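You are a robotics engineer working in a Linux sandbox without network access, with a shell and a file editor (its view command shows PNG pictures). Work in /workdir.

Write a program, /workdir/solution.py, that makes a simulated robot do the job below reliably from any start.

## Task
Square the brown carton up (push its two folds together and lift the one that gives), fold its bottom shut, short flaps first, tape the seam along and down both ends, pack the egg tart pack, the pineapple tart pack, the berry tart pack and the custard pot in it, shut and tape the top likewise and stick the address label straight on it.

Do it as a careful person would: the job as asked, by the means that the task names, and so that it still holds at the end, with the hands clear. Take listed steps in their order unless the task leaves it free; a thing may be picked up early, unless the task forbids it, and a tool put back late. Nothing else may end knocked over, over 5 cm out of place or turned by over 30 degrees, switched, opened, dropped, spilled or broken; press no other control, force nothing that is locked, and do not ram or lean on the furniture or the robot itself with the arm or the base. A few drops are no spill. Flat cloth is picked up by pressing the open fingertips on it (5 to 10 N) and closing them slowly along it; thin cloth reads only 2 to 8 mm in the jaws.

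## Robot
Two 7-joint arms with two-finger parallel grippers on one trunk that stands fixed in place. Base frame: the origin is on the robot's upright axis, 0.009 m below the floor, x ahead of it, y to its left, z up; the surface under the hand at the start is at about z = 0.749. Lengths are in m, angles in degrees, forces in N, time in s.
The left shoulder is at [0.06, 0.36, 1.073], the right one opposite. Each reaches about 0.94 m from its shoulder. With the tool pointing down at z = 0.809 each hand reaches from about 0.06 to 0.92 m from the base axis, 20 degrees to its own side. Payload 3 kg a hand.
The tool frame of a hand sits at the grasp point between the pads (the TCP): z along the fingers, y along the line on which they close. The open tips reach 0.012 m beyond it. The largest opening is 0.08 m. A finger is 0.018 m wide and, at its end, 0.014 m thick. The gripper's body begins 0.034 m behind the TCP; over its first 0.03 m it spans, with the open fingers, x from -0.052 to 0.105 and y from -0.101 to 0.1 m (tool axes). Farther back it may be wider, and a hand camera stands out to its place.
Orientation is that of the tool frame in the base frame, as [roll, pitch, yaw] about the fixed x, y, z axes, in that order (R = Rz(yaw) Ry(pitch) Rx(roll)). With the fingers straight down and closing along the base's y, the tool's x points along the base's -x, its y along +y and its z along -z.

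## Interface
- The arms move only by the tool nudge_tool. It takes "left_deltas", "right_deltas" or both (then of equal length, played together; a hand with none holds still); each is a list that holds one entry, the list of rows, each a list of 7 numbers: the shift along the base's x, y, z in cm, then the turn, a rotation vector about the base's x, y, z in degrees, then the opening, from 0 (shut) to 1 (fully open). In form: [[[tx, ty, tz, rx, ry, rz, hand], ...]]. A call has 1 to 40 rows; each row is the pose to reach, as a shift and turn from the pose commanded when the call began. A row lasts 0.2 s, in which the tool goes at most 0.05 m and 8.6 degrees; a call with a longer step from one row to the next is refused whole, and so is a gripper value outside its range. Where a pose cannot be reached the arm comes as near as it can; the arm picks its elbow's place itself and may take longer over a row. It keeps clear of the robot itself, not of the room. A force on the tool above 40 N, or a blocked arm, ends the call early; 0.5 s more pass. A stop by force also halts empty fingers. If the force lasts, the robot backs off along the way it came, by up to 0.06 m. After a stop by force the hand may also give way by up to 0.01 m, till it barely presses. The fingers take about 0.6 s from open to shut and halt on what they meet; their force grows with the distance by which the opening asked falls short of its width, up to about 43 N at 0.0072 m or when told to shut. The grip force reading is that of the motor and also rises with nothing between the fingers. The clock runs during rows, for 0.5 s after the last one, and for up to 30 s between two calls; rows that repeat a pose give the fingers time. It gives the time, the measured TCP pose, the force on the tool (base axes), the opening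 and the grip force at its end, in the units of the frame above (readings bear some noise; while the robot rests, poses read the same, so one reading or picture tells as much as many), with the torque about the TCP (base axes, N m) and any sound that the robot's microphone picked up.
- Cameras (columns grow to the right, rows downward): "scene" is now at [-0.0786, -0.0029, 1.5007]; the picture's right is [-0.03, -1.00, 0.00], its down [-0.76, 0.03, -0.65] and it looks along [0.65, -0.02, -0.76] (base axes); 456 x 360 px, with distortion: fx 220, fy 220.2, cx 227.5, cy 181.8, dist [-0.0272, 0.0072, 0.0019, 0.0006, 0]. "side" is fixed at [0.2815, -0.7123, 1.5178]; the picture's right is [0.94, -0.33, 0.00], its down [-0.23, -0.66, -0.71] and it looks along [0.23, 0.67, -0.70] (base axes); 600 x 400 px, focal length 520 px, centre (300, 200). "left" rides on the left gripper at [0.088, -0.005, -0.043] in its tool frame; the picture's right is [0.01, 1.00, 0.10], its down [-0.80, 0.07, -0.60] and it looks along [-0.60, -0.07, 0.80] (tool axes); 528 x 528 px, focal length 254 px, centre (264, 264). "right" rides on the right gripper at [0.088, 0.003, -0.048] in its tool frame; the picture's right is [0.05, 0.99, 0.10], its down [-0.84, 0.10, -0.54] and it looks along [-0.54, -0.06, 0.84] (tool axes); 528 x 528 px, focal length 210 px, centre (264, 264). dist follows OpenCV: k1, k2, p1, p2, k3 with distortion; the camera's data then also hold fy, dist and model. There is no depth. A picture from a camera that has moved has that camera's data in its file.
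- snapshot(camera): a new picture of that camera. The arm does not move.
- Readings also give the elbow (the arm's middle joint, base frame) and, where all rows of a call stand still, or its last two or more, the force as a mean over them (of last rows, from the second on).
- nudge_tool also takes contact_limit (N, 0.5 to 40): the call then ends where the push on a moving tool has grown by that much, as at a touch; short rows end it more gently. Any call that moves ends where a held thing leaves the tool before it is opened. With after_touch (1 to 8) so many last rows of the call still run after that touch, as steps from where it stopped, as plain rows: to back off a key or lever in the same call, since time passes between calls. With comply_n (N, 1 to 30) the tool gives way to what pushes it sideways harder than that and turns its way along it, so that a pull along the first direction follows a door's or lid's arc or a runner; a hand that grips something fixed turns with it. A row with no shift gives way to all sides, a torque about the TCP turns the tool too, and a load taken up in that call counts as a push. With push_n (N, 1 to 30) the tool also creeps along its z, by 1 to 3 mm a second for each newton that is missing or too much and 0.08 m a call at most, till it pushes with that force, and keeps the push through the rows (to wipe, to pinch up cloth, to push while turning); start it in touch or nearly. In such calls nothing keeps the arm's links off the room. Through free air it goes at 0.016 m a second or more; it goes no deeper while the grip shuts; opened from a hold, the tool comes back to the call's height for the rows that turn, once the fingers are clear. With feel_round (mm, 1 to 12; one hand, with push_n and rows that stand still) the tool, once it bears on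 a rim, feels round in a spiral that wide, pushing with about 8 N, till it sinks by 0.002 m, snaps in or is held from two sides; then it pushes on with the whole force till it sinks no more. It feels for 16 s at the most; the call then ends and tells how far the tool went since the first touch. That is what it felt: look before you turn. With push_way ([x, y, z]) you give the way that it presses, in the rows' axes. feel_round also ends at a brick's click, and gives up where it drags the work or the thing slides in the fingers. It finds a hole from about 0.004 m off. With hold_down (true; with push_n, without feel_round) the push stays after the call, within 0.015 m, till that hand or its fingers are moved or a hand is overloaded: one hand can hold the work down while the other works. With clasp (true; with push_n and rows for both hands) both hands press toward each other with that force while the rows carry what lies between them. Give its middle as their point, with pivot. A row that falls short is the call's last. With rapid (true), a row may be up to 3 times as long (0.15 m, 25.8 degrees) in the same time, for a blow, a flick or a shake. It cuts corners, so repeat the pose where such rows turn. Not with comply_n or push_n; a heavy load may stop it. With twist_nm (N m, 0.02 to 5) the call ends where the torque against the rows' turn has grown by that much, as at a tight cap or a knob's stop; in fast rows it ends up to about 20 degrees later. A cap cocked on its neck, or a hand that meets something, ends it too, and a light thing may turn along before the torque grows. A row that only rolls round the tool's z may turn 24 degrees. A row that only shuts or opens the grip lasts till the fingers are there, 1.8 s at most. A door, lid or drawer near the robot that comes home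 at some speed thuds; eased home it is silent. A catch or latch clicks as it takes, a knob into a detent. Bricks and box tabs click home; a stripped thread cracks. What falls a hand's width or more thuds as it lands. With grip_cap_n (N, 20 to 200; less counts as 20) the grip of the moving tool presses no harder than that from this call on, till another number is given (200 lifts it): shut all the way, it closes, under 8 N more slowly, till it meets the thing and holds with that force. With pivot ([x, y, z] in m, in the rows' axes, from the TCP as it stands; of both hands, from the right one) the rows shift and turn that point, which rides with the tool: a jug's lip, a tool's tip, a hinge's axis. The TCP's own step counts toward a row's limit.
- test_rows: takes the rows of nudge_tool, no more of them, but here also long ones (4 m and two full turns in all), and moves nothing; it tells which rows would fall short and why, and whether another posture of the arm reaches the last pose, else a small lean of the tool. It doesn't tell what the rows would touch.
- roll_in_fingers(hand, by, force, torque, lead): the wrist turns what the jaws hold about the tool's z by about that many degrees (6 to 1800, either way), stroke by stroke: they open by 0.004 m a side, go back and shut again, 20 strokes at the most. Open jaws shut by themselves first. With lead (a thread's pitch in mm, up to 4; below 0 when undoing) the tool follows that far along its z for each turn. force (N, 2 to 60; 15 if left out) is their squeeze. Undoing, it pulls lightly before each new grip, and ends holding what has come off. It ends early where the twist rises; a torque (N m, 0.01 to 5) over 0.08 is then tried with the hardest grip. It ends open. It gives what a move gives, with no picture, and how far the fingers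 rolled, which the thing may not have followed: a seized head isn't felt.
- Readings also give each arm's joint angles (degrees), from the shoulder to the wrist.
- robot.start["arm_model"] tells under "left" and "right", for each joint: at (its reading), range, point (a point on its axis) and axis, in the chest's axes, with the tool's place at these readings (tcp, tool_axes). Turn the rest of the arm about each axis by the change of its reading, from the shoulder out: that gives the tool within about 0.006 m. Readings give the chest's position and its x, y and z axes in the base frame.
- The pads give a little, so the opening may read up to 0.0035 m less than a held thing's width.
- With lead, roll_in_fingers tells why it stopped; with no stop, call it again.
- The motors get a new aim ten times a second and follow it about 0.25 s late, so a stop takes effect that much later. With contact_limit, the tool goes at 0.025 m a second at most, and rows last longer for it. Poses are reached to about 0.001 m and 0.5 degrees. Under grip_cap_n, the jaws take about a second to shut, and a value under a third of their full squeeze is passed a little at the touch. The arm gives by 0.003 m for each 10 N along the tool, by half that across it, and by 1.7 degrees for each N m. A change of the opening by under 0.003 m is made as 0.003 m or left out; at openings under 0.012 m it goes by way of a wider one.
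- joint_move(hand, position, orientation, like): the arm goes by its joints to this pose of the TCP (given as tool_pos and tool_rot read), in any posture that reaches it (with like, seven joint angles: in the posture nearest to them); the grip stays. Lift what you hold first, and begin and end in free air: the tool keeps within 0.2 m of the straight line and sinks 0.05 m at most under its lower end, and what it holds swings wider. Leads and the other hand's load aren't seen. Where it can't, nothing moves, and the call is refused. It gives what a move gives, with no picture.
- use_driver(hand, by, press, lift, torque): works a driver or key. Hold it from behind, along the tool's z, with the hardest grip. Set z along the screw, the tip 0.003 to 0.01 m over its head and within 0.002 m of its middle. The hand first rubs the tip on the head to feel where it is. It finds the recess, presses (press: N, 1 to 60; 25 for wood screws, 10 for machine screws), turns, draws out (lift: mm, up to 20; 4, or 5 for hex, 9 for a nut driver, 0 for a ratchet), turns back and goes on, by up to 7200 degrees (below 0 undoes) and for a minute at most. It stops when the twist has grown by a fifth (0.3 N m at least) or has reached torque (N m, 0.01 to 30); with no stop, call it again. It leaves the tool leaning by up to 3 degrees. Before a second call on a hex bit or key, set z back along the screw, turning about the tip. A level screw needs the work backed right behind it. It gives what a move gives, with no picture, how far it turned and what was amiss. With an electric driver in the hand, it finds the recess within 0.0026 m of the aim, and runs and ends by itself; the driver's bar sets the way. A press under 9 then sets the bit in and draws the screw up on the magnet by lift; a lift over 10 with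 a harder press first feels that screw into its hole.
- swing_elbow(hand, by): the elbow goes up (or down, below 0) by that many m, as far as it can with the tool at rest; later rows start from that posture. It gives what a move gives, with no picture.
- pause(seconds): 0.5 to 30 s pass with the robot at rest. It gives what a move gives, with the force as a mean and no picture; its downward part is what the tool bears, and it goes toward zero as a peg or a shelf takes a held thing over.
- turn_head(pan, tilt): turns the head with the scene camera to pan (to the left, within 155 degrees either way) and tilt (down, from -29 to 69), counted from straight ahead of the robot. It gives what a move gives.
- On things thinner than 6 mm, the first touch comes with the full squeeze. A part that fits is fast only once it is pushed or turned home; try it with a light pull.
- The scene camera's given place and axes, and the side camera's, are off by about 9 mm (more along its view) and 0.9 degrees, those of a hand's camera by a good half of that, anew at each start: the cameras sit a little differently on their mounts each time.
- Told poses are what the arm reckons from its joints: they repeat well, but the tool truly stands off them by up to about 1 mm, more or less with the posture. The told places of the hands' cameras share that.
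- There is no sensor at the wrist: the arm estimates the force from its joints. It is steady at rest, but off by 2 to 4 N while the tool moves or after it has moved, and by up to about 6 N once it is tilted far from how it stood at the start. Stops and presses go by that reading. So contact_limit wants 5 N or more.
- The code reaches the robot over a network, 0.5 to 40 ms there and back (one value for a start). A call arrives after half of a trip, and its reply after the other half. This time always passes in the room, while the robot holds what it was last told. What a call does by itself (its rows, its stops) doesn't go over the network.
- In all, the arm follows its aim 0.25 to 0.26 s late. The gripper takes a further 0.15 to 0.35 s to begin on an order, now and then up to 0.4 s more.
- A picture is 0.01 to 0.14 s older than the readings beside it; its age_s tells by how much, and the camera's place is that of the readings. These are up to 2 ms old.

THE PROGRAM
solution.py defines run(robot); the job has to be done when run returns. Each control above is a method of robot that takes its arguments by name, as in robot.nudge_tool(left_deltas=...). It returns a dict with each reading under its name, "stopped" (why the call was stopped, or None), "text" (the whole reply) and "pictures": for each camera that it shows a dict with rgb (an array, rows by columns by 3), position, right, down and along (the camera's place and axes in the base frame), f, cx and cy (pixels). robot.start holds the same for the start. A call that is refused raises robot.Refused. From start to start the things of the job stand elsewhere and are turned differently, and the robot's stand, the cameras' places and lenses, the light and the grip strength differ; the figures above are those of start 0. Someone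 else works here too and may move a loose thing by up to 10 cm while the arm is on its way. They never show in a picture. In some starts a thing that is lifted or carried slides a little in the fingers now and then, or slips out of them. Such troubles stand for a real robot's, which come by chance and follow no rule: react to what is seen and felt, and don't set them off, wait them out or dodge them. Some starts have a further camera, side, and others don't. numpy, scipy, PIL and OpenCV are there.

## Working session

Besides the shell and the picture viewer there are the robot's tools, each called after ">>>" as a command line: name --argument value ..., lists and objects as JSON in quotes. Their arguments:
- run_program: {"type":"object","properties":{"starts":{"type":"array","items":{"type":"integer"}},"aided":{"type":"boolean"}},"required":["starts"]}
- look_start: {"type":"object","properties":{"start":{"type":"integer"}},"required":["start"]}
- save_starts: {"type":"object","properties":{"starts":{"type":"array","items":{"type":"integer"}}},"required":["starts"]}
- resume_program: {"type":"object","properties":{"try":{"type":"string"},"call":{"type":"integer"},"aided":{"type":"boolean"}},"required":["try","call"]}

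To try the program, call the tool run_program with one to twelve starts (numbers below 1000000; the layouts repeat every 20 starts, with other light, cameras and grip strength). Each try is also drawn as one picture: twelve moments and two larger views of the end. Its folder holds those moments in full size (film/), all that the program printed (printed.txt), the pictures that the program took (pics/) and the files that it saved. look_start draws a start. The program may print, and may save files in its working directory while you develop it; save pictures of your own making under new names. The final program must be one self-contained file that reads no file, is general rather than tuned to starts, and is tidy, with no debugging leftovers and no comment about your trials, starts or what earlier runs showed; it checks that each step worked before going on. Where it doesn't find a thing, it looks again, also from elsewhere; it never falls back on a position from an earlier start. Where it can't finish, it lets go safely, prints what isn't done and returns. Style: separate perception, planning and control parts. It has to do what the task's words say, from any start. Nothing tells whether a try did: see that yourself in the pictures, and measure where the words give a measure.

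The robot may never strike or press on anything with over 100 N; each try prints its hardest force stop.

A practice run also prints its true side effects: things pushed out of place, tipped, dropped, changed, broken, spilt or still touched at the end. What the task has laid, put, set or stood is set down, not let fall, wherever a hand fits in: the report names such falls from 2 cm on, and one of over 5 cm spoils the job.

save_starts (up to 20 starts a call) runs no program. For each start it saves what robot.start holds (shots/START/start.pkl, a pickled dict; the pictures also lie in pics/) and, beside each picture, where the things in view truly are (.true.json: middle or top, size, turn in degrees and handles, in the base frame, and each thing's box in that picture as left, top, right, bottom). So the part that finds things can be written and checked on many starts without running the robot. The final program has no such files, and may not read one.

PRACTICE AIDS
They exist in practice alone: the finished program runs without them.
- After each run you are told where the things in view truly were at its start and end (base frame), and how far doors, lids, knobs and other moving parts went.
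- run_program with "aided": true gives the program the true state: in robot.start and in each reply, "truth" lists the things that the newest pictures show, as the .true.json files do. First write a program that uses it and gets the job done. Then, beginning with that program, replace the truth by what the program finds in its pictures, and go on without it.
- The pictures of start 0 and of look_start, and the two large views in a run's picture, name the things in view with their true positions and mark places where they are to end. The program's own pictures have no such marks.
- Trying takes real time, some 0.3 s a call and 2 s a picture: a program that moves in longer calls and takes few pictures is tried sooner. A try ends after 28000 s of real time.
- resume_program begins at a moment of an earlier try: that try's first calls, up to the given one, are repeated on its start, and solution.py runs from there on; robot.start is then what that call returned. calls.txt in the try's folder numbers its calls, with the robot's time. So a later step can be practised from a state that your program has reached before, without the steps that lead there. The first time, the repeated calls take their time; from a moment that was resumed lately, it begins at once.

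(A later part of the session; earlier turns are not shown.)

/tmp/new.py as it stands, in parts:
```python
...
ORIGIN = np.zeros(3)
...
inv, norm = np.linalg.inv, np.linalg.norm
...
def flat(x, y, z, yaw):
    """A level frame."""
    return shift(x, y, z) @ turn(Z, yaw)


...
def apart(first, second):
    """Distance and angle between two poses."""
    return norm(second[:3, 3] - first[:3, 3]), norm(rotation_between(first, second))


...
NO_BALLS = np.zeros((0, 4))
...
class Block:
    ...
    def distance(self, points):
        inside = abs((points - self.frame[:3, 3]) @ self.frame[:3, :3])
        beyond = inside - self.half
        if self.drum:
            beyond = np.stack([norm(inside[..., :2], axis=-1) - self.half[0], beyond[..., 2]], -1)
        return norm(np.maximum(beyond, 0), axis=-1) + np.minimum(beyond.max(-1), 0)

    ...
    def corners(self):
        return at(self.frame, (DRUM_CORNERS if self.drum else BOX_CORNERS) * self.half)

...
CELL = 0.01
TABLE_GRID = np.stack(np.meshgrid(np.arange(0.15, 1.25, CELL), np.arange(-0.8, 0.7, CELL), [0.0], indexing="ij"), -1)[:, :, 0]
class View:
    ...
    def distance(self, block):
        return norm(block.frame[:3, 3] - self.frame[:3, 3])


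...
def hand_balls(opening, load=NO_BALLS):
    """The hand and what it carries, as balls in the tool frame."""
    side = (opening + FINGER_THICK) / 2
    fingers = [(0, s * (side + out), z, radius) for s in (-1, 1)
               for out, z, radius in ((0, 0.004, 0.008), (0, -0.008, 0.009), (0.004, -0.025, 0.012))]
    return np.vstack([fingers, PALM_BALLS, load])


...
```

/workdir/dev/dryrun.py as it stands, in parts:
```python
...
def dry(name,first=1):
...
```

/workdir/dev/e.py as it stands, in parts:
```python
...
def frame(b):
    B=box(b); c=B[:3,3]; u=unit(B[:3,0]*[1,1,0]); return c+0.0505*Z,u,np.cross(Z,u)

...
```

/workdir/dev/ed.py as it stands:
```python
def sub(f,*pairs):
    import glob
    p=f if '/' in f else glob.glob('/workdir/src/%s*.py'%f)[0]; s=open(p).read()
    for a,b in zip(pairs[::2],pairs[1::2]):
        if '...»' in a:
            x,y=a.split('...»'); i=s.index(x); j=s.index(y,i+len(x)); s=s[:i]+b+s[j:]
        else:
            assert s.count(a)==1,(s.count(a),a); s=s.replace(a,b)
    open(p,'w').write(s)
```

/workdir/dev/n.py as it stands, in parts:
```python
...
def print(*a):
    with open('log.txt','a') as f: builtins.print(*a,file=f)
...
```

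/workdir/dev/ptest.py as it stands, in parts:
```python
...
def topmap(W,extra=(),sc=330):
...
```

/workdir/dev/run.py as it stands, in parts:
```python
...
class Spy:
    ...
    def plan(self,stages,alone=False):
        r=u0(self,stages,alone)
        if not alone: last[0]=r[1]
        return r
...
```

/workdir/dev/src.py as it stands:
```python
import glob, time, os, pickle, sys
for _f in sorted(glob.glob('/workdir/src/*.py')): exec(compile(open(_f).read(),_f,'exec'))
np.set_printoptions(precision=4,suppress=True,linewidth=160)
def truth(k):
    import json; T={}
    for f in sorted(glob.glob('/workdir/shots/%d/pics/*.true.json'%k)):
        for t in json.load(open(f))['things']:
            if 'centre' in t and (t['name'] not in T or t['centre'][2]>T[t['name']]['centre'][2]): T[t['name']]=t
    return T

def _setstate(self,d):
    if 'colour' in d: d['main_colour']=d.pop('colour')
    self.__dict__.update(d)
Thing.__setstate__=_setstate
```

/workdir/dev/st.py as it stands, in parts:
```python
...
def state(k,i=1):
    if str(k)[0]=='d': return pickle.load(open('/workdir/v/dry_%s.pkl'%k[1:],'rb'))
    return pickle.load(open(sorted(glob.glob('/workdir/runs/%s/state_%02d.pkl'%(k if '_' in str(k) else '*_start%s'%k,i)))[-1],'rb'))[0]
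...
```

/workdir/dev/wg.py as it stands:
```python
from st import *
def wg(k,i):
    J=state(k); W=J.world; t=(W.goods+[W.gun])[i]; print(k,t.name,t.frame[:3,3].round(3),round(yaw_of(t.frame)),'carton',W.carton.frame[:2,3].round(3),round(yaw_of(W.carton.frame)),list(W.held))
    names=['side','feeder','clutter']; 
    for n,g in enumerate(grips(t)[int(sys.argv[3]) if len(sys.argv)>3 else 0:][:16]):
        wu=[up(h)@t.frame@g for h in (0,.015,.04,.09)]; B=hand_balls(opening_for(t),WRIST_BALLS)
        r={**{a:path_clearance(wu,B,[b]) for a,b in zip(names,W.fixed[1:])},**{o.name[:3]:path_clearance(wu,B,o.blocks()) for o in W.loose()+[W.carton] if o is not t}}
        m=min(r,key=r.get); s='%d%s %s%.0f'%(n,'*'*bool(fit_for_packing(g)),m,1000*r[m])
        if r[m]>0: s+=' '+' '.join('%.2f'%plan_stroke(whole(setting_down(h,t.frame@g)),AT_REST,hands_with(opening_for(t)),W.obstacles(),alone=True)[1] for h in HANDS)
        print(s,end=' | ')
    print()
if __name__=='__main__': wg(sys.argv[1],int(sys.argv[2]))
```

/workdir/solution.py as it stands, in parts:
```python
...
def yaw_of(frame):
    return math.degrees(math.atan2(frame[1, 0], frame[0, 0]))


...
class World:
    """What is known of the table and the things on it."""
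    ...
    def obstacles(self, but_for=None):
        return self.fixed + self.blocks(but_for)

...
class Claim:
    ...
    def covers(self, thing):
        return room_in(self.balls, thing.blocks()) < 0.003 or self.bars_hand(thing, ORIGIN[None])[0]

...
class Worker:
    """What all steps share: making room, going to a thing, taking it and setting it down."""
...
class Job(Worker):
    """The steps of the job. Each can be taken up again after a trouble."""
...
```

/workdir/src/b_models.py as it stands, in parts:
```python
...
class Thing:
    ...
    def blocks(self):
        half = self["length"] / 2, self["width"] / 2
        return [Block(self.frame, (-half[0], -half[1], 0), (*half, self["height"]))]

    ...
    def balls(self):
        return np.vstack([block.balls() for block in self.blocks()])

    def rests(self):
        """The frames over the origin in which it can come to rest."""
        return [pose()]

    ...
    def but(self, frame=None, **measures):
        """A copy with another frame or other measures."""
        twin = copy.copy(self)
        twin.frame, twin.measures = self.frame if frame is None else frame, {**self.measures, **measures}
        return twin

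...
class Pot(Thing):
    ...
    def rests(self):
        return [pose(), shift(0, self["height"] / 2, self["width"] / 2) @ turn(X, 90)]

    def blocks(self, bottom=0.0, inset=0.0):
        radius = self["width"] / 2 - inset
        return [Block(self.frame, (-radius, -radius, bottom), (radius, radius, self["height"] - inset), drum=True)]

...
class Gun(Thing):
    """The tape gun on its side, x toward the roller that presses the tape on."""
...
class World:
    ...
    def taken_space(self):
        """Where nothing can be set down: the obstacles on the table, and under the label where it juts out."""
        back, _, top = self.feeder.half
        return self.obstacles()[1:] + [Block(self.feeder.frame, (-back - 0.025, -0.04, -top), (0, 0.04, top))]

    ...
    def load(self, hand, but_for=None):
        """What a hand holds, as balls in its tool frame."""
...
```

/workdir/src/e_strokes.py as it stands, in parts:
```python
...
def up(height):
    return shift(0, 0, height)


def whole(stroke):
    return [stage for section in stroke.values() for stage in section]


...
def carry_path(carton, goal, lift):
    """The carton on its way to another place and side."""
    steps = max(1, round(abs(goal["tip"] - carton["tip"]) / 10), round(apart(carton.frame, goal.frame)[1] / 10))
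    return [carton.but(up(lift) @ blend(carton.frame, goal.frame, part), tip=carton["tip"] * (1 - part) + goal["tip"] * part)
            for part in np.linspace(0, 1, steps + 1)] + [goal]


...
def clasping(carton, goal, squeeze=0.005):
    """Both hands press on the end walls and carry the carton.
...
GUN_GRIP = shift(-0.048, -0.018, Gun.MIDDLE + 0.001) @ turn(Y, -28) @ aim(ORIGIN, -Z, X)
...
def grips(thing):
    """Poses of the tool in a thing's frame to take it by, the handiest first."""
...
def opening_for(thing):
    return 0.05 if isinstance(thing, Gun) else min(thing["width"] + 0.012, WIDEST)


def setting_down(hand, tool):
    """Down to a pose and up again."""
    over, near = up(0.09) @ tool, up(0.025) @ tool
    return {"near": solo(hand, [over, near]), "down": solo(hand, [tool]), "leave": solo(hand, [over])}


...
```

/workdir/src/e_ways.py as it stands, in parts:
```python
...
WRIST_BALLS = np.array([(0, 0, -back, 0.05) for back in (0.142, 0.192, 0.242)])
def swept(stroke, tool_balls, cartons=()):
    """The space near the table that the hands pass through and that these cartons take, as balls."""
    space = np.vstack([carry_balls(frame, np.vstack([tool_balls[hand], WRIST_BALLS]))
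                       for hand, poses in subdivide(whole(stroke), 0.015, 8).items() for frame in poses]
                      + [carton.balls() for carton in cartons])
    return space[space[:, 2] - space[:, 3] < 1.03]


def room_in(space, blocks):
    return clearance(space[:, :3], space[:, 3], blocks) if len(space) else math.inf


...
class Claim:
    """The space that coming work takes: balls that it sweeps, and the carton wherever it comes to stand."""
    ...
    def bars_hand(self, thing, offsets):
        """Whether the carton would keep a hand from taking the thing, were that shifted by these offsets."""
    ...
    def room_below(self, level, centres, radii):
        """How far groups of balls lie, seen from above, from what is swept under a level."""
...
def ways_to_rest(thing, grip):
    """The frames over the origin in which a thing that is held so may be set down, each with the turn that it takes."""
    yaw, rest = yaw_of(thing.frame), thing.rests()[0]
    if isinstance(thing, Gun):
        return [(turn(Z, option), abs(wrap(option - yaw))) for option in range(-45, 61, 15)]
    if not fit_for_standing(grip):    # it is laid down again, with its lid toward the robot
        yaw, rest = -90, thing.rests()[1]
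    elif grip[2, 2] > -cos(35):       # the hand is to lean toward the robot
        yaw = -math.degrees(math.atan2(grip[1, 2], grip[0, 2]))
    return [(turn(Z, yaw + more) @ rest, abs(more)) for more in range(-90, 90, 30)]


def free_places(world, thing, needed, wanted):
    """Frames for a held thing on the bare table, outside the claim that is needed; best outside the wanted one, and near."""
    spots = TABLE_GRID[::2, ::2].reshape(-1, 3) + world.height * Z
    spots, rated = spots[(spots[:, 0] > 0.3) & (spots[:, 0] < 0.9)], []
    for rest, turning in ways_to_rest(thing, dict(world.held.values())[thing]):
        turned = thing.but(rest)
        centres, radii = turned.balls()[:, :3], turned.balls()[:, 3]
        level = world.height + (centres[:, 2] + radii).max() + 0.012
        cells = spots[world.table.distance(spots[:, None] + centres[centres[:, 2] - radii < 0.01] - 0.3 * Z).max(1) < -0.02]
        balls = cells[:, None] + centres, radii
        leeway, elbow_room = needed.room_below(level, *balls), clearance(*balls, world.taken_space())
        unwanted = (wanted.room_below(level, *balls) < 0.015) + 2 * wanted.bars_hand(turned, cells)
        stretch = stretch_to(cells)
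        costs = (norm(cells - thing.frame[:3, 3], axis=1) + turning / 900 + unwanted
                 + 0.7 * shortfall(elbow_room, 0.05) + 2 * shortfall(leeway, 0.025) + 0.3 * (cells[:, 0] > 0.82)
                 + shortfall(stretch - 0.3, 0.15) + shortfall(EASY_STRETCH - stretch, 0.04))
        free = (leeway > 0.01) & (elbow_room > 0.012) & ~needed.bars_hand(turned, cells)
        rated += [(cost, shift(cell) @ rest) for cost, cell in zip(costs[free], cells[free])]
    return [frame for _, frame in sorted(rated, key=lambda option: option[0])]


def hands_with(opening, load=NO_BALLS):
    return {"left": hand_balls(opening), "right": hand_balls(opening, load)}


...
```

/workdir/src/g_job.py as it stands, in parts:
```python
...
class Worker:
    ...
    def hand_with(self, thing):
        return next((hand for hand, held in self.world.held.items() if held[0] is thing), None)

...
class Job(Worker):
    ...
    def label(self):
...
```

```bash
cd /workdir/dev; cmp ../solution.py ../bak/final_093.py && echo "solution = final_093"; python3 wg.py d38 4; cat > t_.py <<'EOF'
import dryrun
from dryrun import *
mode=sys.argv[1]
if mode=='old': World.taken_space=lambda s:s.obstacles()[1:]
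s1=Worker.set_down
def sd(s,t,*f):
    s1(s,t,*f); print(mode,t.name[:3],t.frame[:2,3].round(3),round(yaw_of(t.frame)),'rank',[i for i,x in enumerate(f[0]) if x is t.frame],len(f[0]),'covered',s.work_space.covers(t),[(x[:2,3].round(2).tolist(),round(yaw_of(x))) for x in f[0][:6]],flush=True)
Worker.set_down=sd
st=Job.steps; Job.steps=lambda s:st(s)[:4]; Job.clear_up=lambda s:0
dry('079_start38')
EOF
export OMP_NUM_THREADS=1 OPENBLAS_NUM_THREADS=1; python3 t_.py old > /tmp/o.txt & python3 t_.py new; wait; cat /tmp/o.txt
```

```text
solution = final_093
d38 tape gun [ 0.33  -0.38   0.747] 60 carton [ 0.526 -0.055] -84 []
0 egg153 inf 0.92 | 
new tap [ 0.33 -0.38] 60 rank [5] 10 covered True [([0.85, -0.4], 15), ([0.35, -0.34], 0), ([0.33, -0.34], 0), ([0.31, -0.34], 0), ([0.31, -0.3], -15), ([0.33, -0.38], 60)]
new egg [ 0.55 -0.36] 150 rank [31] 164 covered False [([0.73, 0.3], -180), ([0.73, 0.28], -180), ([0.75, 0.28], -180), ([0.75, 0.3], -180), ([0.77, 0.28], -180), ([0.81, 0.28], -180)]
079_start38 W[-15. -40.] L[-15.  30.]-84 T0,-64 |1 >tap >egg 17s |3 TROUBLE no hand can get at the tape gun <<lambda> roll carry begin make_room take take expect> t140 (41s)
old tap [ 0.53 -0.38] 15 rank [1] 13 covered False [([0.85, -0.4], 15), ([0.53, -0.38], 15), ([0.55, -0.36], 0), ([0.53, -0.36], 15), ([0.35, -0.34], 0), ([0.33, -0.34], 0)]
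old egg [ 0.45 -0.32] 90 rank [26] 210 covered False [([0.73, 0.3], -180), ([0.73, 0.28], -180), ([0.75, 0.28], -180), ([0.75, 0.3], -180), ([0.77, 0.28], -180), ([0.81, 0.28], -180)]
079_start38 W[-15. -40.] L[-15.  30.]-84 T0,-64 |1 >tap >egg 16s t164 (41s)
```

```bash
cd /workdir/dev; cat > t_.py <<'EOF'
from ed import sub
sub('b_','    def taken_space(self):...»    def hiding','')
sub('e_w','world.taken_space())','world.obstacles(thing)[1:])','if reach < 0.9 and cost','if reach < 0.97 and cost')
sub('g_','''            if (all(apart(frame, bad)[0] > 0.02 for bad in self.bad_places[1:])
                    and room_in(swept(stroke, hands_with(opening_for(thing))), world.taken_space()) > 0.002
''','''            if (all(apart(frame, bad)[0] > 0.02 for bad in self.bad_places[1:])
                    and room_in(swept(stroke, {hand: bare}), world.obstacles()[1:]) > 0.002
                    and room_in(swept(stroke, {hand: laden}), world.label.blocks()) > 0
''',
'''        arms, world, hand = self.arms, self.world, self.hand_with(thing)
        for limit, frame''','''        arms, world, hand = self.arms, self.world, self.hand_with(thing)
        bare, laden = (hand_balls(opening_for(thing), load) for load in (NO_BALLS, world.load(hand)))
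        for limit, frame''')
EOF
python3 t_.py; cat > t_.py <<'EOF'
from st import *
World.doubtful=[]
def room(W,F): return 1000*room_in(swept(setting_down('right',F@GUN_GRIP),hands_with(.05,Gun().but(inv(GUN_GRIP)).balls())),W.label.blocks())
W=state('079_start38').world
for p in ((.53,-.38,15),(.55,-.36,0),(.53,-.36,15)): print(p,round(room(W,flat(p[0],p[1],W.height,p[2]))))
seen={}
for f in sorted(glob.glob('/workdir/runs/0[6-9]*/state_01.pkl'))[::-1]:
    k=int(f.split('start')[1].split('/')[0])
    if k%20 in seen: continue
    try: W=pickle.load(open(f,'rb'))[0].world; seen[k%20]=round(room(W,W.gun.frame))
    except Exception as e: pass
print(sorted(seen.items()))
EOF
python3 t_.py
```

```text
(0.53, -0.38, 15) 2
(0.55, -0.36, 0) -2
(0.53, -0.36, 15) -8
[(0, 40), (1, 25), (2, 39), (3, 56), (4, 115), (5, 41), (6, 129), (7, 74), (8, 32), (9, 118), (10, 51), (11, 65), (12, 49), (13, 34), (14, 31), (15, 63), (16, 26), (17, 181), (18, 53), (19, 29)]
```

```bash
cd /workdir/dev; cat > t_.py <<'EOF'
from ed import sub
sub('g_','{hand: bare}), world.obstacles()[1:]) > 0.002','{hand: bare}), world.obstacles()[1:] + world.label.blocks()) > 0.002',
'world.label.blocks()) > 0\n','world.label.blocks()) > -0.003\n')
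EOF
python3 t_.py; ls -d ../runs/0[7-9]*/state_01.pkl | sed 's/.*start\([0-9]*\).*/\1/' | sort -nu | awk '{printf "%s(%s) ",$1,$1%20}'; echo; timeout 575 ./dr 38 52 40 41 42 43 44 25 46 47 48 49
```

```text
20(0) 24(4) 25(5) 26(6) 27(7) 28(8) 29(9) 30(10) 31(11) 32(12) 34(14) 35(15) 36(16) 37(17) 38(18) 39(19) 40(0) 41(1) 42(2) 43(3) 44(4) 46(6) 47(7) 48(8) 49(9) 51(11) 52(12) 54(14) 56(16) 59(19) 62(2) 66(6) 74(14) 79(19) 1506(6) 3583(3) 4444(4) 6131(11) 7729(9) 8202(2) 
079_start38 W[-15. -40.] L[-15.  30.]-84 T0,-64 |1 >tap >egg 16s |6 >tap |7 >tap |16 >tap |19 >tap t873 (74s)
087_start52 W[15. -0.] L[ 0. 30.]-64 T0,-64 |1 >tap |2 >ber >cus 30s |6 >tap |16 >tap |19 >tap t867 (83s)
080_start41 W[0. 0.] L[-15.  30.]-74 T0,-74 |1 >tap |6 >tap |16 >tap |19 >tap t788 (54s)
080_start40 W[  0. -60.] L[ 0. 30.]-84 T25,-74 |1 >tap >egg 15s |2 >pin |6 >tap |16 >tap |19 >tap t892 (92s)
080_start42 W[0. 0.] L[ 0. 30.]-64 T0,-64 |1 >tap >ber 15s |2 >cus 20s |6 >tap 12s |16 >tap |19 >tap t858 (89s)
084_start43 W[0. 0.] L[ 0. 30.]-64 T0,-64 |1 >cus 19s |3 >tap |6 >tap |16 >tap |19 >tap t806 (70s)
087_start44 W[ 15. -20.] L[ 0. 30.]-74 T0,-74 |1 >tap |2 >ber |3 >tap |6 >tap |7 >tap |16 >tap |19 >tap t878 (72s)
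079_start25 W[ 15. -40.] L[ 0. 30.]-74 T0,-74 |1 >tap >egg 15s |2 >tap |6 >tap |16 >tap |19 >tap t849 (82s)
084_start46 W[ 15. -20.] L[ 0. 30.]-64 T0,-64 |1 >tap >egg >cus 38s |2 >ber |6 >tap |16 >tap |18 >tap |19 >tap t910 (107s)
084_start47 W[0. 0.] L[ 0. 30.]-64 T0,-64 |1 >tap >ber 15s |2 >egg >pin >ber 29s |6 >tap |16 >tap |19 >tap t896 (94s)
087_start48 W[0. 0.] L[-15.  30.]-74 T0,-74 |1 >tap |6 >tap |16 >tap |19 >tap t826 (65s)
087_start49 W[ 15. -20.] L[-15.  30.]-64 T0,-64 |1 >tap |2 >egg >cus 32s |6 >tap |16 >tap |18 >tap |19 >tap t862 (95s)
```

```bash
cd /workdir/dev; timeout 575 ./dr 30 51 32 13 54 35 56 37 59 18 74 79
```

```text
084_start51 W[ 15. -40.] L[ 0. 30.]-64 T0,-64 |1 >tap >cus 22s |6 >tap |16 >tap |17 >tap |19 >tap t846 (77s)
071_start30 W[0. 0.] L[ 0. 30.]-64 T0,-64 |1 >ber |2 >cus 19s |3 >tap |6 >tap |16 >tap |18 >tap |19 >tap t861 (88s)
072_start32 W[15. -0.] L[ 0. 30.]-64 T0,-64 |2 >ber TROUBLE there is no place for the berry tart pack <<lambda> centre carry begin make_room set_down set_down> t80 (30s)
062_start13 W[ 15. -40.] L[ 0. 30.]-64 T0,-64 |1 >tap |6 >tap |16 >tap |19 >tap t803 (51s)
080_start54 W[0. 0.] L[ 0. 30.]-64 T0,-64 |1 >tap >cus 23s |3 >tap |6 >tap |16 >tap |19 >tap t826 (77s)
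072_start35 W[0. 0.] L[ 0. 30.]-74 T0,-74 |1 >tap |2 >egg |6 >tap |7 >tap |16 >tap |19 >tap t839 (70s)
080_start56 W[0. 0.] L[-30.  50.]-64 T0,-64 |1 >tap >pin >ber >cus 44s |6 >tap |16 >tap |18 >tap |19 >tap t900 (102s)
079_start37 W[0. 0.] L[ 0. 30.]-64 T0,-64 |1 >tap >pin >ber 22s |2 >cus 17s |6 >tap |16 >tap |19 >tap t859 (90s)
Traceback (most recent call last):
  File "/workdir/dev/dryrun.py", line 62, in <module>
    a=a.split(':'); dry(a[0] if '_' in a[0] else sorted(glob.glob('/workdir/runs/*_start%s/state_01.pkl'%a[0]))[-1].split('/')[-2],*map(int,a[1:]))
                                                 ~~~~~~~~~~~~~~~~~~~~~~~~~~~~~~~~~~~~~~~~~~~~~~~~~~~~~~~~~~~~~~^^^^
IndexError: list index out of range
080_start59 W[0. 0.] L[ 0. 30.]-64 T0,-64 |1 >tap >pin >cus 29s |6 >tap |16 >tap |19 >tap t828 (71s)
087_start74 W[0. 0.] L[ 0. 30.]-64 T0,-64 |1 >tap >cus 22s |3 >tap |6 >tap |16 >tap |19 >tap t826 (74s)
084_start79 W[0. 0.] L[ 0. 30.]-64 T0,-64 |1 >tap >pin >cus 29s |6 >tap |16 >tap |19 >tap t836 (72s)
```

```bash
cd /workdir/dev; cat > t_.py <<'EOF'
from st import *
import collections
J=state('d32'); W=J.world; A=J.arms; t=W.goods[2]; hand=J.hand_with(t); print(hand,t.frame[:3,3].round(3),yaw_of(t.frame)); print('grip',[i for i,g in enumerate(grips(t.but(flat(*t.frame[:2,3],W.height,yaw_of(t.frame))))) if np.allclose(g,W.held[hand][1],atol=1e-3)],W.held[hand][1].round(2).tolist())
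c=W.carton; goal=c.but(J.lying_place); stroke=clasping(c,goal); cs=carry_path(c,goal,0); claim=Claim(swept(stroke,hands_with(.06),cs),cs[-1:])
F=free_places(W,t,claim,J.work_space); print(len(F)); bare,laden=(hand_balls(opening_for(t),l) for l in (NO_BALLS,W.load(hand))); C=collections.Counter(); ex=[]
for f in F:
    s=setting_down(hand,up(-.002)@f@W.held[hand][1]); a=room_in(swept(s,{hand:bare}),W.obstacles()[1:]); b=room_in(swept(s,{hand:bare}),W.label.blocks()); d=room_in(swept(s,{hand:laden}),W.label.blocks())
    r=A.plan(whole(s),alone=True)[1] if a>.002 else None; C[a>.002,b>.002,d>-.003,r and r<.9]+=1
    if r and r<1.2: print(f[:2,3].round(2),round(yaw_of(f)),round(1000*a),round(1000*b),round(1000*d),round(r,2))
print(C)
im=topmap(W,[t.but(f).blocks()[0] for f in F[::5]]+goal.blocks(),sc=500); im0=topmap(state('072_start32').world,sc=500); cv2.imwrite('../v/a.png',np.hstack([im0,im]))
EOF
python3 t_.py; grep -n "^def grips" -A28 ../src/e_strokes.py
```

```text
right [ 0.695 -0.115  0.822] -32.07403251197981
grip [1] [[-0.98, 0.0, -0.19, 0.0], [0.0, 1.0, 0.0, -0.0], [0.19, 0.0, -0.98, 0.03], [0.0, 0.0, 0.0, 1.0]]
84
[ 0.63 -0.44] -32 4 -4 -4 0.09
[ 0.63 -0.42] -2 10 -3 -3 0.09
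Counter({(np.False_, np.True_, np.True_, None): 49, (np.False_, np.False_, np.False_, None): 19, (np.True_, np.True_, np.True_, False): 13, (np.False_, np.False_, np.True_, None): 1, (np.True_, np.False_, np.False_, np.True_): 1, (np.True_, np.False_, np.True_, np.True_): 1})
217:def grips(thing):
218-    """Poses of the tool in a thing's frame to take it by, the handiest first."""
219-    if isinstance(thing, Gun):
220-        return [GUN_GRIP]
221-    if thing.lies():
222-        return [flat(0, 0, thing["height"] - 0.004, -90 * np.sign(lean)) @ turn(Y, -lean) @ aim(ORIGIN, -Z, X)
223-                for lean in (65, -40, 90, -90, 120)]
224-    offsets = dict.fromkeys(np.array([0, 0.18, -0.18, 0.45, -0.45, 0.72, -0.72]) * (thing["length"] - thing["width"]))
225-    yaws = sorted(range(0, 360, thing.period), key=lambda yaw: yaw % 45)
226-    return [turn(Z, yaw) @ tips((offset, 0, thing["height"] - 0.016), -Z * cos(lean) + X * sin(lean), X)
227-            for offset in offsets for lean in (PACKING_LEAN, 0, -6, 30, 42) for yaw in yaws]
228-
229-
230-def fit_for_packing(grip):
231-    """Whether a thing that is held so passes the carton's rim and comes down about level."""
232-    return norm(grip[:2, 3]) < 0.016 and abs(grip[2, 0] - sin(PACKING_LEAN)) < sin(13)
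233-
234-
235-def fit_for_standing(grip):
236-    """Whether a thing that is held so can be stood on the table."""
237-    return grip[2, 2] < -0.3
238-
239-
240-def opening_for(thing):
241-    return 0.05 if isinstance(thing, Gun) else min(thing["width"] + 0.012, WIDEST)
242-
243-
244-def setting_down(hand, tool):
245-    """Down to a pose and up again."""
```

View /workdir/v/a.png

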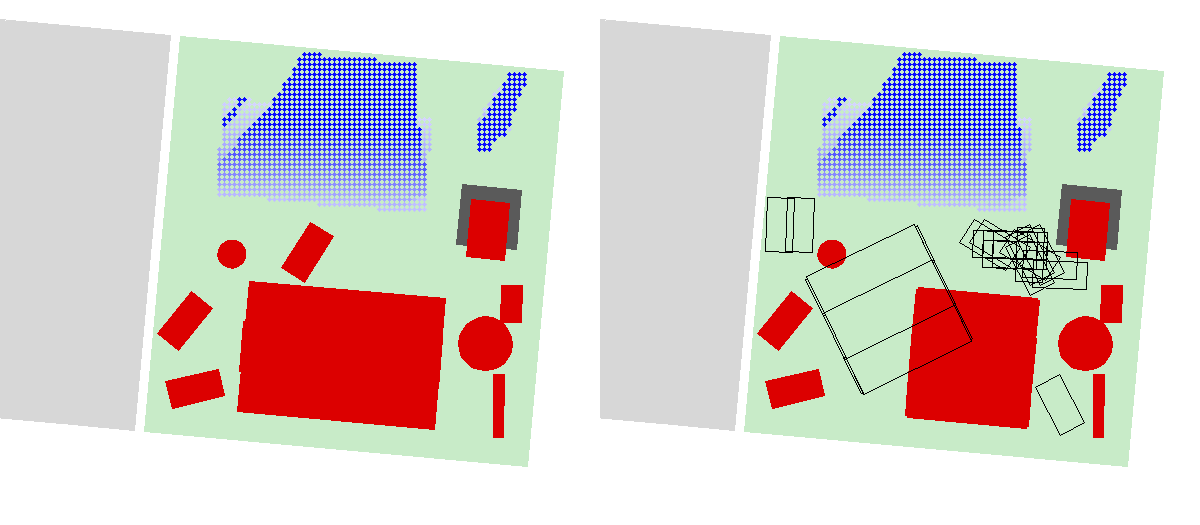

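```bash
cd /workdir/dev; sed -i 's/for more in range(-90, 90, 30)\]/for more in range(-180, 180, 30)]/' ../src/e_ways.py; time python3 t_.py | tail -40
```

```text
right [ 0.695 -0.115  0.822] -32.07403251197981
grip [1] [[-0.98, 0.0, -0.19, 0.0], [0.0, 1.0, 0.0, -0.0], [0.19, 0.0, -0.98, 0.03], [0.0, 0.0, 0.0, 1.0]]
168
[0.73 0.12] 178 3 451 451 0.94
[ 0.69 -0.36] 178 5 -7 -7 0.47
[ 0.71 -0.34] 58 6 25 25 0.1
[0.69 0.14] 178 3 470 470 0.2
[0.71 0.12] -152 8 454 454 0.17
[0.73 0.12] -152 7 455 455 0.47
[ 0.71 -0.34] 118 2 24 24 0.39
[ 0.63 -0.44] -32 4 -4 -4 0.09
[ 0.69 -0.34] 178 3 -2 -2 0.74
[ 0.63 -0.42] -2 10 -3 -3 0.09
[ 0.35 -0.42] -152 2 257 257 0.89
Counter({(np.False_, np.True_, np.True_, None): 102, (np.False_, np.False_, np.False_, None): 28, (np.True_, np.True_, np.True_, False): 24, (np.True_, np.True_, np.True_, np.True_): 6, (np.False_, np.False_, np.True_, None): 2, (np.True_, np.False_, np.False_, np.True_): 2, (np.False_, np.True_, np.False_, None): 2, (np.True_, np.False_, np.True_, np.True_): 2})
real	0m25.417s
user	0m20.998s
sys	0m4.558s
```

```bash
cd /workdir/dev; cat > t_.py <<'EOF'
from ed import sub
sub('e_w','''    yaw, rest = yaw_of(thing.frame), thing.rests()[0]
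''','''    yaw, rest, most = yaw_of(thing.frame), thing.rests()[0], 180
''','yaw, rest = -90, thing.rests()[1]','yaw, rest, most = -90, thing.rests()[1], 90','range(-180, 180, 30)]','range(-most, most, 30)]')
EOF
python3 t_.py; (./dr 32 52 38 40 41 42 43 44 25 46 47 48; ./dr 49 30 51 13 54 35 56 37 59 31 34 39) > /tmp/dry_all.txt 2>&1; cat /tmp/dry_all.txt
```

```text
Still running in the background as job /tmp/bash_jobs.1000/e5e5cbdae0e2 (pid 20703).
```

```bash
for i in $(seq 50); do [ -f /tmp/bash_jobs.1000/e5e5cbdae0e2/rc ] && break; sleep 10; done; cat /tmp/dry_all.txt
```

```text
072_start32 W[15. -0.] L[ 0. 30.]-64 T0,-64 |2 >ber >cus 57s |6 >tap |16 >tap t807 (106s)
087_start52 W[15. -0.] L[ 0. 30.]-64 T0,-64 |1 >tap |2 >ber >cus 58s |6 >tap |16 >tap |19 >tap t863 (114s)
079_start38 W[-15. -40.] L[-15.  30.]-84 T0,-64 |1 >tap >egg 22s |6 >tap |7 >tap |16 >tap |19 >tap t873 (76s)
080_start40 W[  0. -60.] L[ 0. 30.]-84 T25,-74 |1 >tap >egg 20s |2 >pin 16s |6 >tap |16 >tap |19 >tap t892 (104s)
080_start41 W[0. 0.] L[-15.  30.]-74 T0,-74 |1 >tap |6 >tap |16 >tap |19 >tap t788 (59s)
084_start43 W[0. 0.] L[ 0. 30.]-64 T0,-64 |1 >cus 38s |3 >tap |6 >tap |16 >tap |19 >tap t806 (95s)
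080_start42 W[0. 0.] L[ 0. 30.]-64 T0,-64 |1 >tap >ber 25s |2 >cus 40s |6 >tap 12s |16 >tap |19 >tap t858 (125s)
087_start44 W[ 15. -20.] L[ 0. 30.]-74 T0,-74 |1 >tap |2 >ber 21s |3 >tap |6 >tap |7 >tap |16 >tap |19 >tap t878 (88s)
079_start25 W[ 15. -40.] L[ 0. 30.]-74 T0,-74 |1 >tap >egg 26s |2 >tap |6 >tap |16 >tap |19 >tap t849 (95s)
084_start47 W[0. 0.] L[ 0. 30.]-64 T0,-64 |1 >tap >ber 23s |2 >egg >pin 35s |6 >tap |16 >tap |19 >tap t875 (107s)
084_start46 W[ 15. -20.] L[ 0. 30.]-64 T0,-64 |1 >tap >egg >cus 68s |2 >ber 20s |6 >tap |16 >tap |18 >tap |19 >tap t910 (144s)
087_start48 W[0. 0.] L[-15.  30.]-74 T0,-74 |1 >tap |6 >tap |16 >tap |19 >tap t826 (59s)
071_start30 W[0. 0.] L[ 0. 30.]-64 T0,-64 |1 >ber 15s |2 >cus 36s |3 >tap |6 >tap |16 >tap |18 >tap |19 >tap t861 (109s)
087_start49 W[ 15. -20.] L[-15.  30.]-64 T0,-64 |1 >tap |2 >egg >cus 61s |6 >tap |16 >tap |18 >tap |19 >tap t862 (120s)
062_start13 W[ 15. -40.] L[ 0. 30.]-64 T0,-64 |1 >tap |6 >tap |16 >tap |19 >tap t803 (51s)
084_start51 W[ 15. -40.] L[ 0. 30.]-64 T0,-64 |1 >tap >cus 39s |6 >tap |16 >tap |17 >tap |19 >tap t846 (93s)
080_start54 W[0. 0.] L[ 0. 30.]-64 T0,-64 |1 >tap >cus 39s |3 >tap |6 >tap |16 >tap |19 >tap t826 (92s)
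072_start35 W[0. 0.] L[ 0. 30.]-74 T0,-74 |1 >tap |2 >egg 17s |6 >tap |7 >tap |16 >tap |19 >tap t839 (78s)
080_start56 W[0. 0.] L[-30.  50.]-64 T0,-64 |1 >tap >pin >ber >cus 88s |6 >tap |16 >tap |18 >tap |19 >tap t906 (150s)
079_start37 W[0. 0.] L[ 0. 30.]-64 T0,-64 |1 >tap >pin >ber 46s |2 >cus 40s |6 >tap |16 >tap |19 >tap t859 (140s)
072_start31 W[15. -0.] L[ 0. 30.]-74 T0,-74 |1 >tap >cus 38s |6 >tap |7 >tap TROUBLE there is no place for the tape gun <<lambda> roll carry begin make_room set_down set_down> t330 (76s)
080_start59 W[0. 0.] L[ 0. 30.]-64 T0,-64 |1 >tap >pin >cus 52s |6 >tap |16 >tap |19 >tap t834 (95s)
079_start34 W[ 15. -20.] L[ 0. 30.]-64 T0,-64 |1 >tap >cus 39s |3 >tap |6 >tap |7 >tap |16 >tap |19 >tap t874 (98s)
079_start39 W[ 15. -20.] L[ 0. 30.]-64 T0,-64 |1 >tap >pin >cus 52s |6 >tap |16 >tap |19 >tap t848 (97s)
```

```bash
cd /workdir/dev; cat > t_.py <<'EOF'
from st import *
import collections
J=state('d31'); W=J.world; A=J.arms; t=W.gun; hand=J.hand_with(t); print(hand,t.frame[:3,3].round(3),yaw_of(t.frame))
c=W.carton; goal=c.but(J.lying_place,tip=-270); stroke=clasping(c,goal); cs=carry_path(c,goal,0); claim=Claim(swept(stroke,hands_with(.04),cs),cs[-1:])
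g=t.but(J.gun_place); print('room',room_in(claim.balls,g.blocks()),'bars',claim.bars_hand(g,ORIGIN[None]))
F=free_places(W,t,claim,J.work_space); print(len(F)); bare,laden=(hand_balls(opening_for(t),l) for l in (NO_BALLS,W.load(hand))); C=collections.Counter(); ex=[]
for f in F:
    s=setting_down(hand,up(-.002)@f@W.held[hand][1]); a=room_in(swept(s,{hand:bare}),W.obstacles()[1:]); b=room_in(swept(s,{hand:bare}),W.label.blocks()); d=room_in(swept(s,{hand:laden}),W.label.blocks())
    r=A.plan(whole(s),alone=True)[1]
    print(f[:2,3].round(2),round(yaw_of(f)),round(1000*a),round(1000*b),round(1000*d),round(r,2))
im=topmap(W,g.blocks()+goal.blocks(),sc=500); im0=topmap(state('072_start31').world,sc=500); cv2.imwrite('../v/a.png',np.hstack([im0,im]))
EOF
python3 t_.py
```

```text
right [0.55  0.14  0.823] -15.000000000000002
room -0.007329545549558794 bars [False]
1
[0.79 0.24] 60 1 276 276 inf
```

View /workdir/v/a.png

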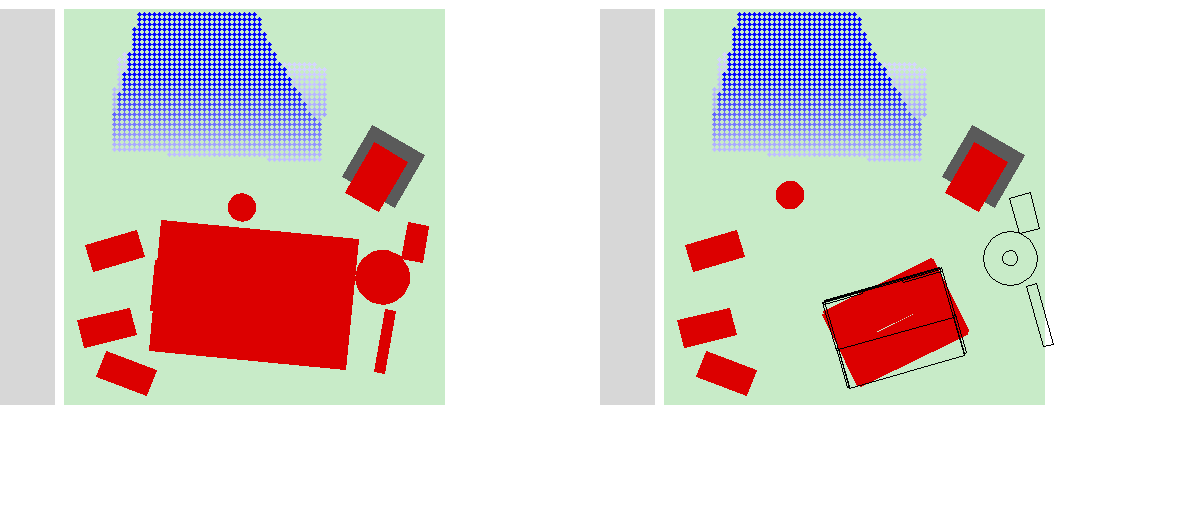

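```bash
cd /workdir/dev; cat > e_.py <<'EOF'
from ed import sub
sub('e_w','''    spots, rated = spots[(spots[:, 0] > 0.3) & (spots[:, 0] < 0.9)], []
''','''    spots, rated = spots[(spots[:, 0] > 0.3) & (spots[:, 0] < 0.9) & (world.table.distance(spots - 0.3 * Z) < -0.03)], []
''','''        cells = spots[world.table.distance(spots[:, None] + centres[centres[:, 2] - radii < 0.01] - 0.3 * Z).max(1) < -0.02]
''','''        from_edge = -world.table.distance(spots[:, None] + centres[centres[:, 2] - radii < 0.01] - 0.3 * Z).max(1)
        cells, at_edge = spots[from_edge > 0], from_edge[from_edge > 0] < 0.02
''','+ turning / 900 + unwanted\n','+ turning / 900 + unwanted + 2.5 * at_edge\n')
EOF
python3 e_.py; python3 t_.py
```

```text
right [0.55  0.14  0.823] -15.000000000000002
room -0.007329545549558794 bars [False]
4
[0.79 0.24] 60 1 276 276 inf
[0.81 0.28] 45 5 316 316 inf
[0.79 0.26] 60 3 296 296 inf
[0.81 0.26] 60 8 296 296 inf
```

```bash
cd /workdir/dev; cat > t_.py <<'EOF'
from st import *
J=state('d31'); W=J.world; A=J.arms; t=W.gun
c=W.carton; goal=c.but(J.lying_place,tip=-270); stroke=clasping(c,goal); cs=carry_path(c,goal,0); claim=Claim(swept(stroke,hands_with(.04),cs),cs[-1:])
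g=t.but(J.gun_place); print(g.frame[:2,3],yaw_of(g.frame))
for n,s in stroke.items(): print(n,[round(1000*room_in(swept({0:[x,x]},hands_with(.04)),g.blocks())) for x in s])
B=claim.balls; d=np.min([b.distance(B[:,:3]) for b in g.blocks()],0)-B[:,3]; print(B[d.argmin()].round(3),W.height); print(WRIST_BALLS.round(3))
R=[]
for x,y,yaw in itertools.product(np.arange(.29,.62,.01),np.arange(-.40,-.2,.01),range(-60,91,15)):
    g=t.but(flat(x,y,W.height,yaw)); b=g.balls(); low=b[b[:,2]-b[:,3]<W.height+.01]
    e=-W.table.distance(low[:,:3]-.3*Z).max()
    if e>0 and room_in(b,W.obstacles()[1:])>.008:
        r=room_in(claim.balls,g.blocks()); 
        if r>-.004: R.append((round(1000*r),round(x,2),round(y,2),yaw,round(1000*e),round(1000*claim.room_below(W.height+(b[:,2]+b[:,3]).max()-W.height+.012,b[None,:,:3],b[:,3])[0]),bool(claim.bars_hand(g,ORIGIN[None])[0])))
print(len(R)); [print(*r) for r in sorted(R)[::-1][::max(1,len(R)//25)]]
EOF
python3 t_.py
```

```text
[ 0.65 -0.34] 14.999999999999998
near [96, 29, 33]
squeeze [39]
carry [54, 82, 93, 100, 103, 101, 94, 76, 45, 11]
lower [-6]
leave [-7, 60]
[ 0.714 -0.278  0.804  0.023] 0.7334126792769265
[[ 0.     0.    -0.142  0.05 ]
 [ 0.     0.    -0.192  0.05 ]
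 [ 0.     0.    -0.242  0.05 ]]
720
27 0.39 -0.3 -15 0 22 False
12 0.44 -0.32 0 23 -16 False
10 0.58 -0.3 -15 9 -10 True
9 0.57 -0.28 -30 1 -15 True
9 0.53 -0.39 75 0 -16 False
9 0.5 -0.39 75 0 -16 False
9 0.48 -0.36 60 30 -16 False
9 0.46 -0.33 0 13 -16 False
9 0.44 -0.35 30 30 -16 False
9 0.42 -0.34 15 25 -16 False
9 0.4 -0.28 15 5 -15 False
8 0.45 -0.33 30 50 -16 False
7 0.52 -0.35 60 40 -16 False
6 0.55 -0.37 30 10 -16 False
6 0.53 -0.35 60 40 -16 False
6 0.51 -0.34 30 40 -16 False
5 0.58 -0.32 0 23 -15 True
4 0.59 -0.28 -15 29 -16 True
3 0.56 -0.37 30 10 -16 False
2 0.6 -0.31 0 33 -16 True
2 0.57 -0.35 15 20 -16 False
2 0.42 -0.27 -30 11 5 False
1 0.48 -0.33 45 55 -15 False
0 0.55 -0.35 75 40 -16 False
-1 0.42 -0.26 -30 21 0 False
-3 0.57 -0.32 15 50 -16 False
```

```bash
cd /workdir/dev; cat > e_.py <<'EOF'
from ed import sub
sub('e_w',''' & (world.table.distance(spots - 0.3 * Z) < -0.03)], []
''','''], []
''','''        from_edge = -world...»        balls = cells''','''        cells = spots[world.table.distance(spots[:, None] + centres[centres[:, 2] - radii < 0.01] - 0.3 * Z).max(1) < -0.02]
''',' + 2.5 * at_edge\n','\n',
'''    def room_below(self, level, centres, radii):...»def ways_to_rest''','''    @functools.lru_cache(maxsize=8)
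    def _room_map(self, level):
        free = np.ones(TABLE_GRID.shape[:2], bool)
        free[-1, -1] = False
        for x, y, _, radius in self.balls[self.balls[:, 2] - self.balls[:, 3] < level]:
            free &= np.hypot(TABLE_GRID[..., 0] - x, TABLE_GRID[..., 1] - y) > radius
        return ndimage.distance_transform_edt(free) * CELL

    def room_below(self, level, centres, radii):
        """How far groups of balls lie, seen from above, from what is swept under a level."""
        cells = np.moveaxis(centres - TABLE_GRID[0, 0], -1, 0)[:2] / CELL
        return (ndimage.map_coordinates(self._room_map(round(level, 4)), cells, order=1) - radii).min(-1)


''',
'''        free = (leeway > 0.01) & (elbow_room > 0.012) & ~needed.bars_hand(turned, cells)
''','''        top = world.height + max(block.corners()[:, 2].max() for block in turned.blocks())
        free = (needed.room_below(top + 0.004, *balls) > 0.01) & (elbow_room > 0.012) & ~needed.bars_hand(turned, cells)
''')
EOF
python3 e_.py; sed -n 48,95p ../src/e_ways.py; cat > t_.py <<'EOF'
from st import *
J=state('d31'); W=J.world; A=J.arms; t=W.gun; hand=J.hand_with(t)
c=W.carton; goal=c.but(J.lying_place,tip=-270); stroke=clasping(c,goal); cs=carry_path(c,goal,0); claim=Claim(swept(stroke,hands_with(.04),cs),cs[-1:])
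t0=time.time(); F=free_places(W,t,claim,J.work_space); print(len(F),time.time()-t0); bare,laden=(hand_balls(opening_for(t),l) for l in (NO_BALLS,W.load(hand)))
for f in F[:14]:
    s=setting_down(hand,up(-.002)@f@W.held[hand][1]); a=room_in(swept(s,{hand:bare}),W.obstacles()[1:]); r=A.plan(whole(s),alone=True)[1]
    print(f[:2,3].round(2),round(yaw_of(f)),round(1000*a),round(r,2),'3d',round(1000*room_in(claim.balls,t.but(f).blocks())))
EOF
python3 t_.py
```

```text
        free = np.ones(TABLE_GRID.shape[:2], bool)
        free[-1, -1] = False
        for x, y, _, radius in self.balls[self.balls[:, 2] - self.balls[:, 3] < level]:
            free &= np.hypot(TABLE_GRID[..., 0] - x, TABLE_GRID[..., 1] - y) > radius
        return ndimage.distance_transform_edt(free) * CELL

    def room_below(self, level, centres, radii):
        """How far groups of balls lie, seen from above, from what is swept under a level."""
        cells = np.moveaxis(centres - TABLE_GRID[0, 0], -1, 0)[:2] / CELL
        return (ndimage.map_coordinates(self._room_map(round(level, 4)), cells, order=1) - radii).min(-1)


def ways_to_rest(thing, grip):
    """The frames over the origin in which a thing that is held so may be set down, each with the turn that it takes."""
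    yaw, rest, most = yaw_of(thing.frame), thing.rests()[0], 180
    if isinstance(thing, Gun):
        return [(turn(Z, option), abs(wrap(option - yaw))) for option in range(-45, 61, 15)]
    if not fit_for_standing(grip):    # it is laid down again, with its lid toward the robot
        yaw, rest, most = -90, thing.rests()[1], 90
    elif grip[2, 2] > -cos(35):       # the hand is to lean toward the robot
        yaw = -math.degrees(math.atan2(grip[1, 2], grip[0, 2]))
    return [(turn(Z, yaw + more) @ rest, abs(more)) for more in range(-most, most, 30)]


def free_places(world, thing, needed, wanted):
    """Frames for a held thing on the bare table, outside the claim that is needed; best outside the wanted one, and near."""
    spots = TABLE_GRID[::2, ::2].reshape(-1, 3) + world.height * Z
    spots, rated = spots[(spots[:, 0] > 0.3) & (spots[:, 0] < 0.9)], []
    for rest, turning in ways_to_rest(thing, dict(world.held.values())[thing]):
        turned = thing.but(rest)
        centres, radii = turned.balls()[:, :3], turned.balls()[:, 3]
        level = world.height + (centres[:, 2] + radii).max() + 0.012
        cells = spots[world.table.distance(spots[:, None] + centres[centres[:, 2] - radii < 0.01] - 0.3 * Z).max(1) < -0.02]
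        balls = cells[:, None] + centres, radii
        leeway, elbow_room = needed.room_below(level, *balls), clearance(*balls, world.obstacles(thing)[1:])
        unwanted = (wanted.room_below(level, *balls) < 0.015) + 2 * wanted.bars_hand(turned, cells)
        stretch = stretch_to(cells)
        costs = (norm(cells - thing.frame[:3, 3], axis=1) + turning / 900 + unwanted
                 + 0.7 * shortfall(elbow_room, 0.05) + 2 * shortfall(leeway, 0.025) + 0.3 * (cells[:, 0] > 0.82)
                 + shortfall(stretch - 0.3, 0.15) + shortfall(EASY_STRETCH - stretch, 0.04))
        top = world.height + max(block.corners()[:, 2].max() for block in turned.blocks())
        free = (needed.room_below(top + 0.004, *balls) > 0.01) & (elbow_room > 0.012) & ~needed.bars_hand(turned, cells)
        rated += [(cost, shift(cell) @ rest) for cost, cell in zip(costs[free], cells[free])]
    return [frame for _, frame in sorted(rated, key=lambda option: option[0])]


def hands_with(opening, load=NO_BALLS):
    return {"left": hand_balls(opening), "right": hand_balls(opening, load)}
42 3.764791965484619
[0.79 0.24] 60 1 inf 3d 106
[ 0.41 -0.28] -15 119 0.51 3d 5
[ 0.41 -0.32] 0 137 0.89 3d 12
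[ 0.49 -0.36] 60 113 0.17 3d 9
[ 0.47 -0.34] 45 105 0.24 3d 9
[ 0.53 -0.34] 15 88 0.2 3d 6
[ 0.49 -0.36] 45 118 0.22 3d 9
[ 0.53 -0.36] 45 114 0.21 3d 6
[ 0.51 -0.36] 45 114 0.22 3d 9
[ 0.51 -0.34] 15 100 0.2 3d 6
[ 0.49 -0.34] 15 106 0.21 3d 9
[ 0.47 -0.34] 15 113 0.23 3d 9
[ 0.47 -0.36] 45 124 0.23 3d 9
[ 0.51 -0.36] 60 110 0.16 3d 9
```

```bash
cd /workdir/dev; (./dr 31 32 52 38 40 41 42 43 44 25 46 47 48 20 24 26; ./dr 49 30 51 13 54 35 56 37 59 34 39 27 28 29 36 62) > /tmp/dry_all.txt 2>&1; cat /tmp/dry_all.txt
```

```text
Still running in the background as job /tmp/bash_jobs.1000/c35c0baf77fa (pid 21060).
```

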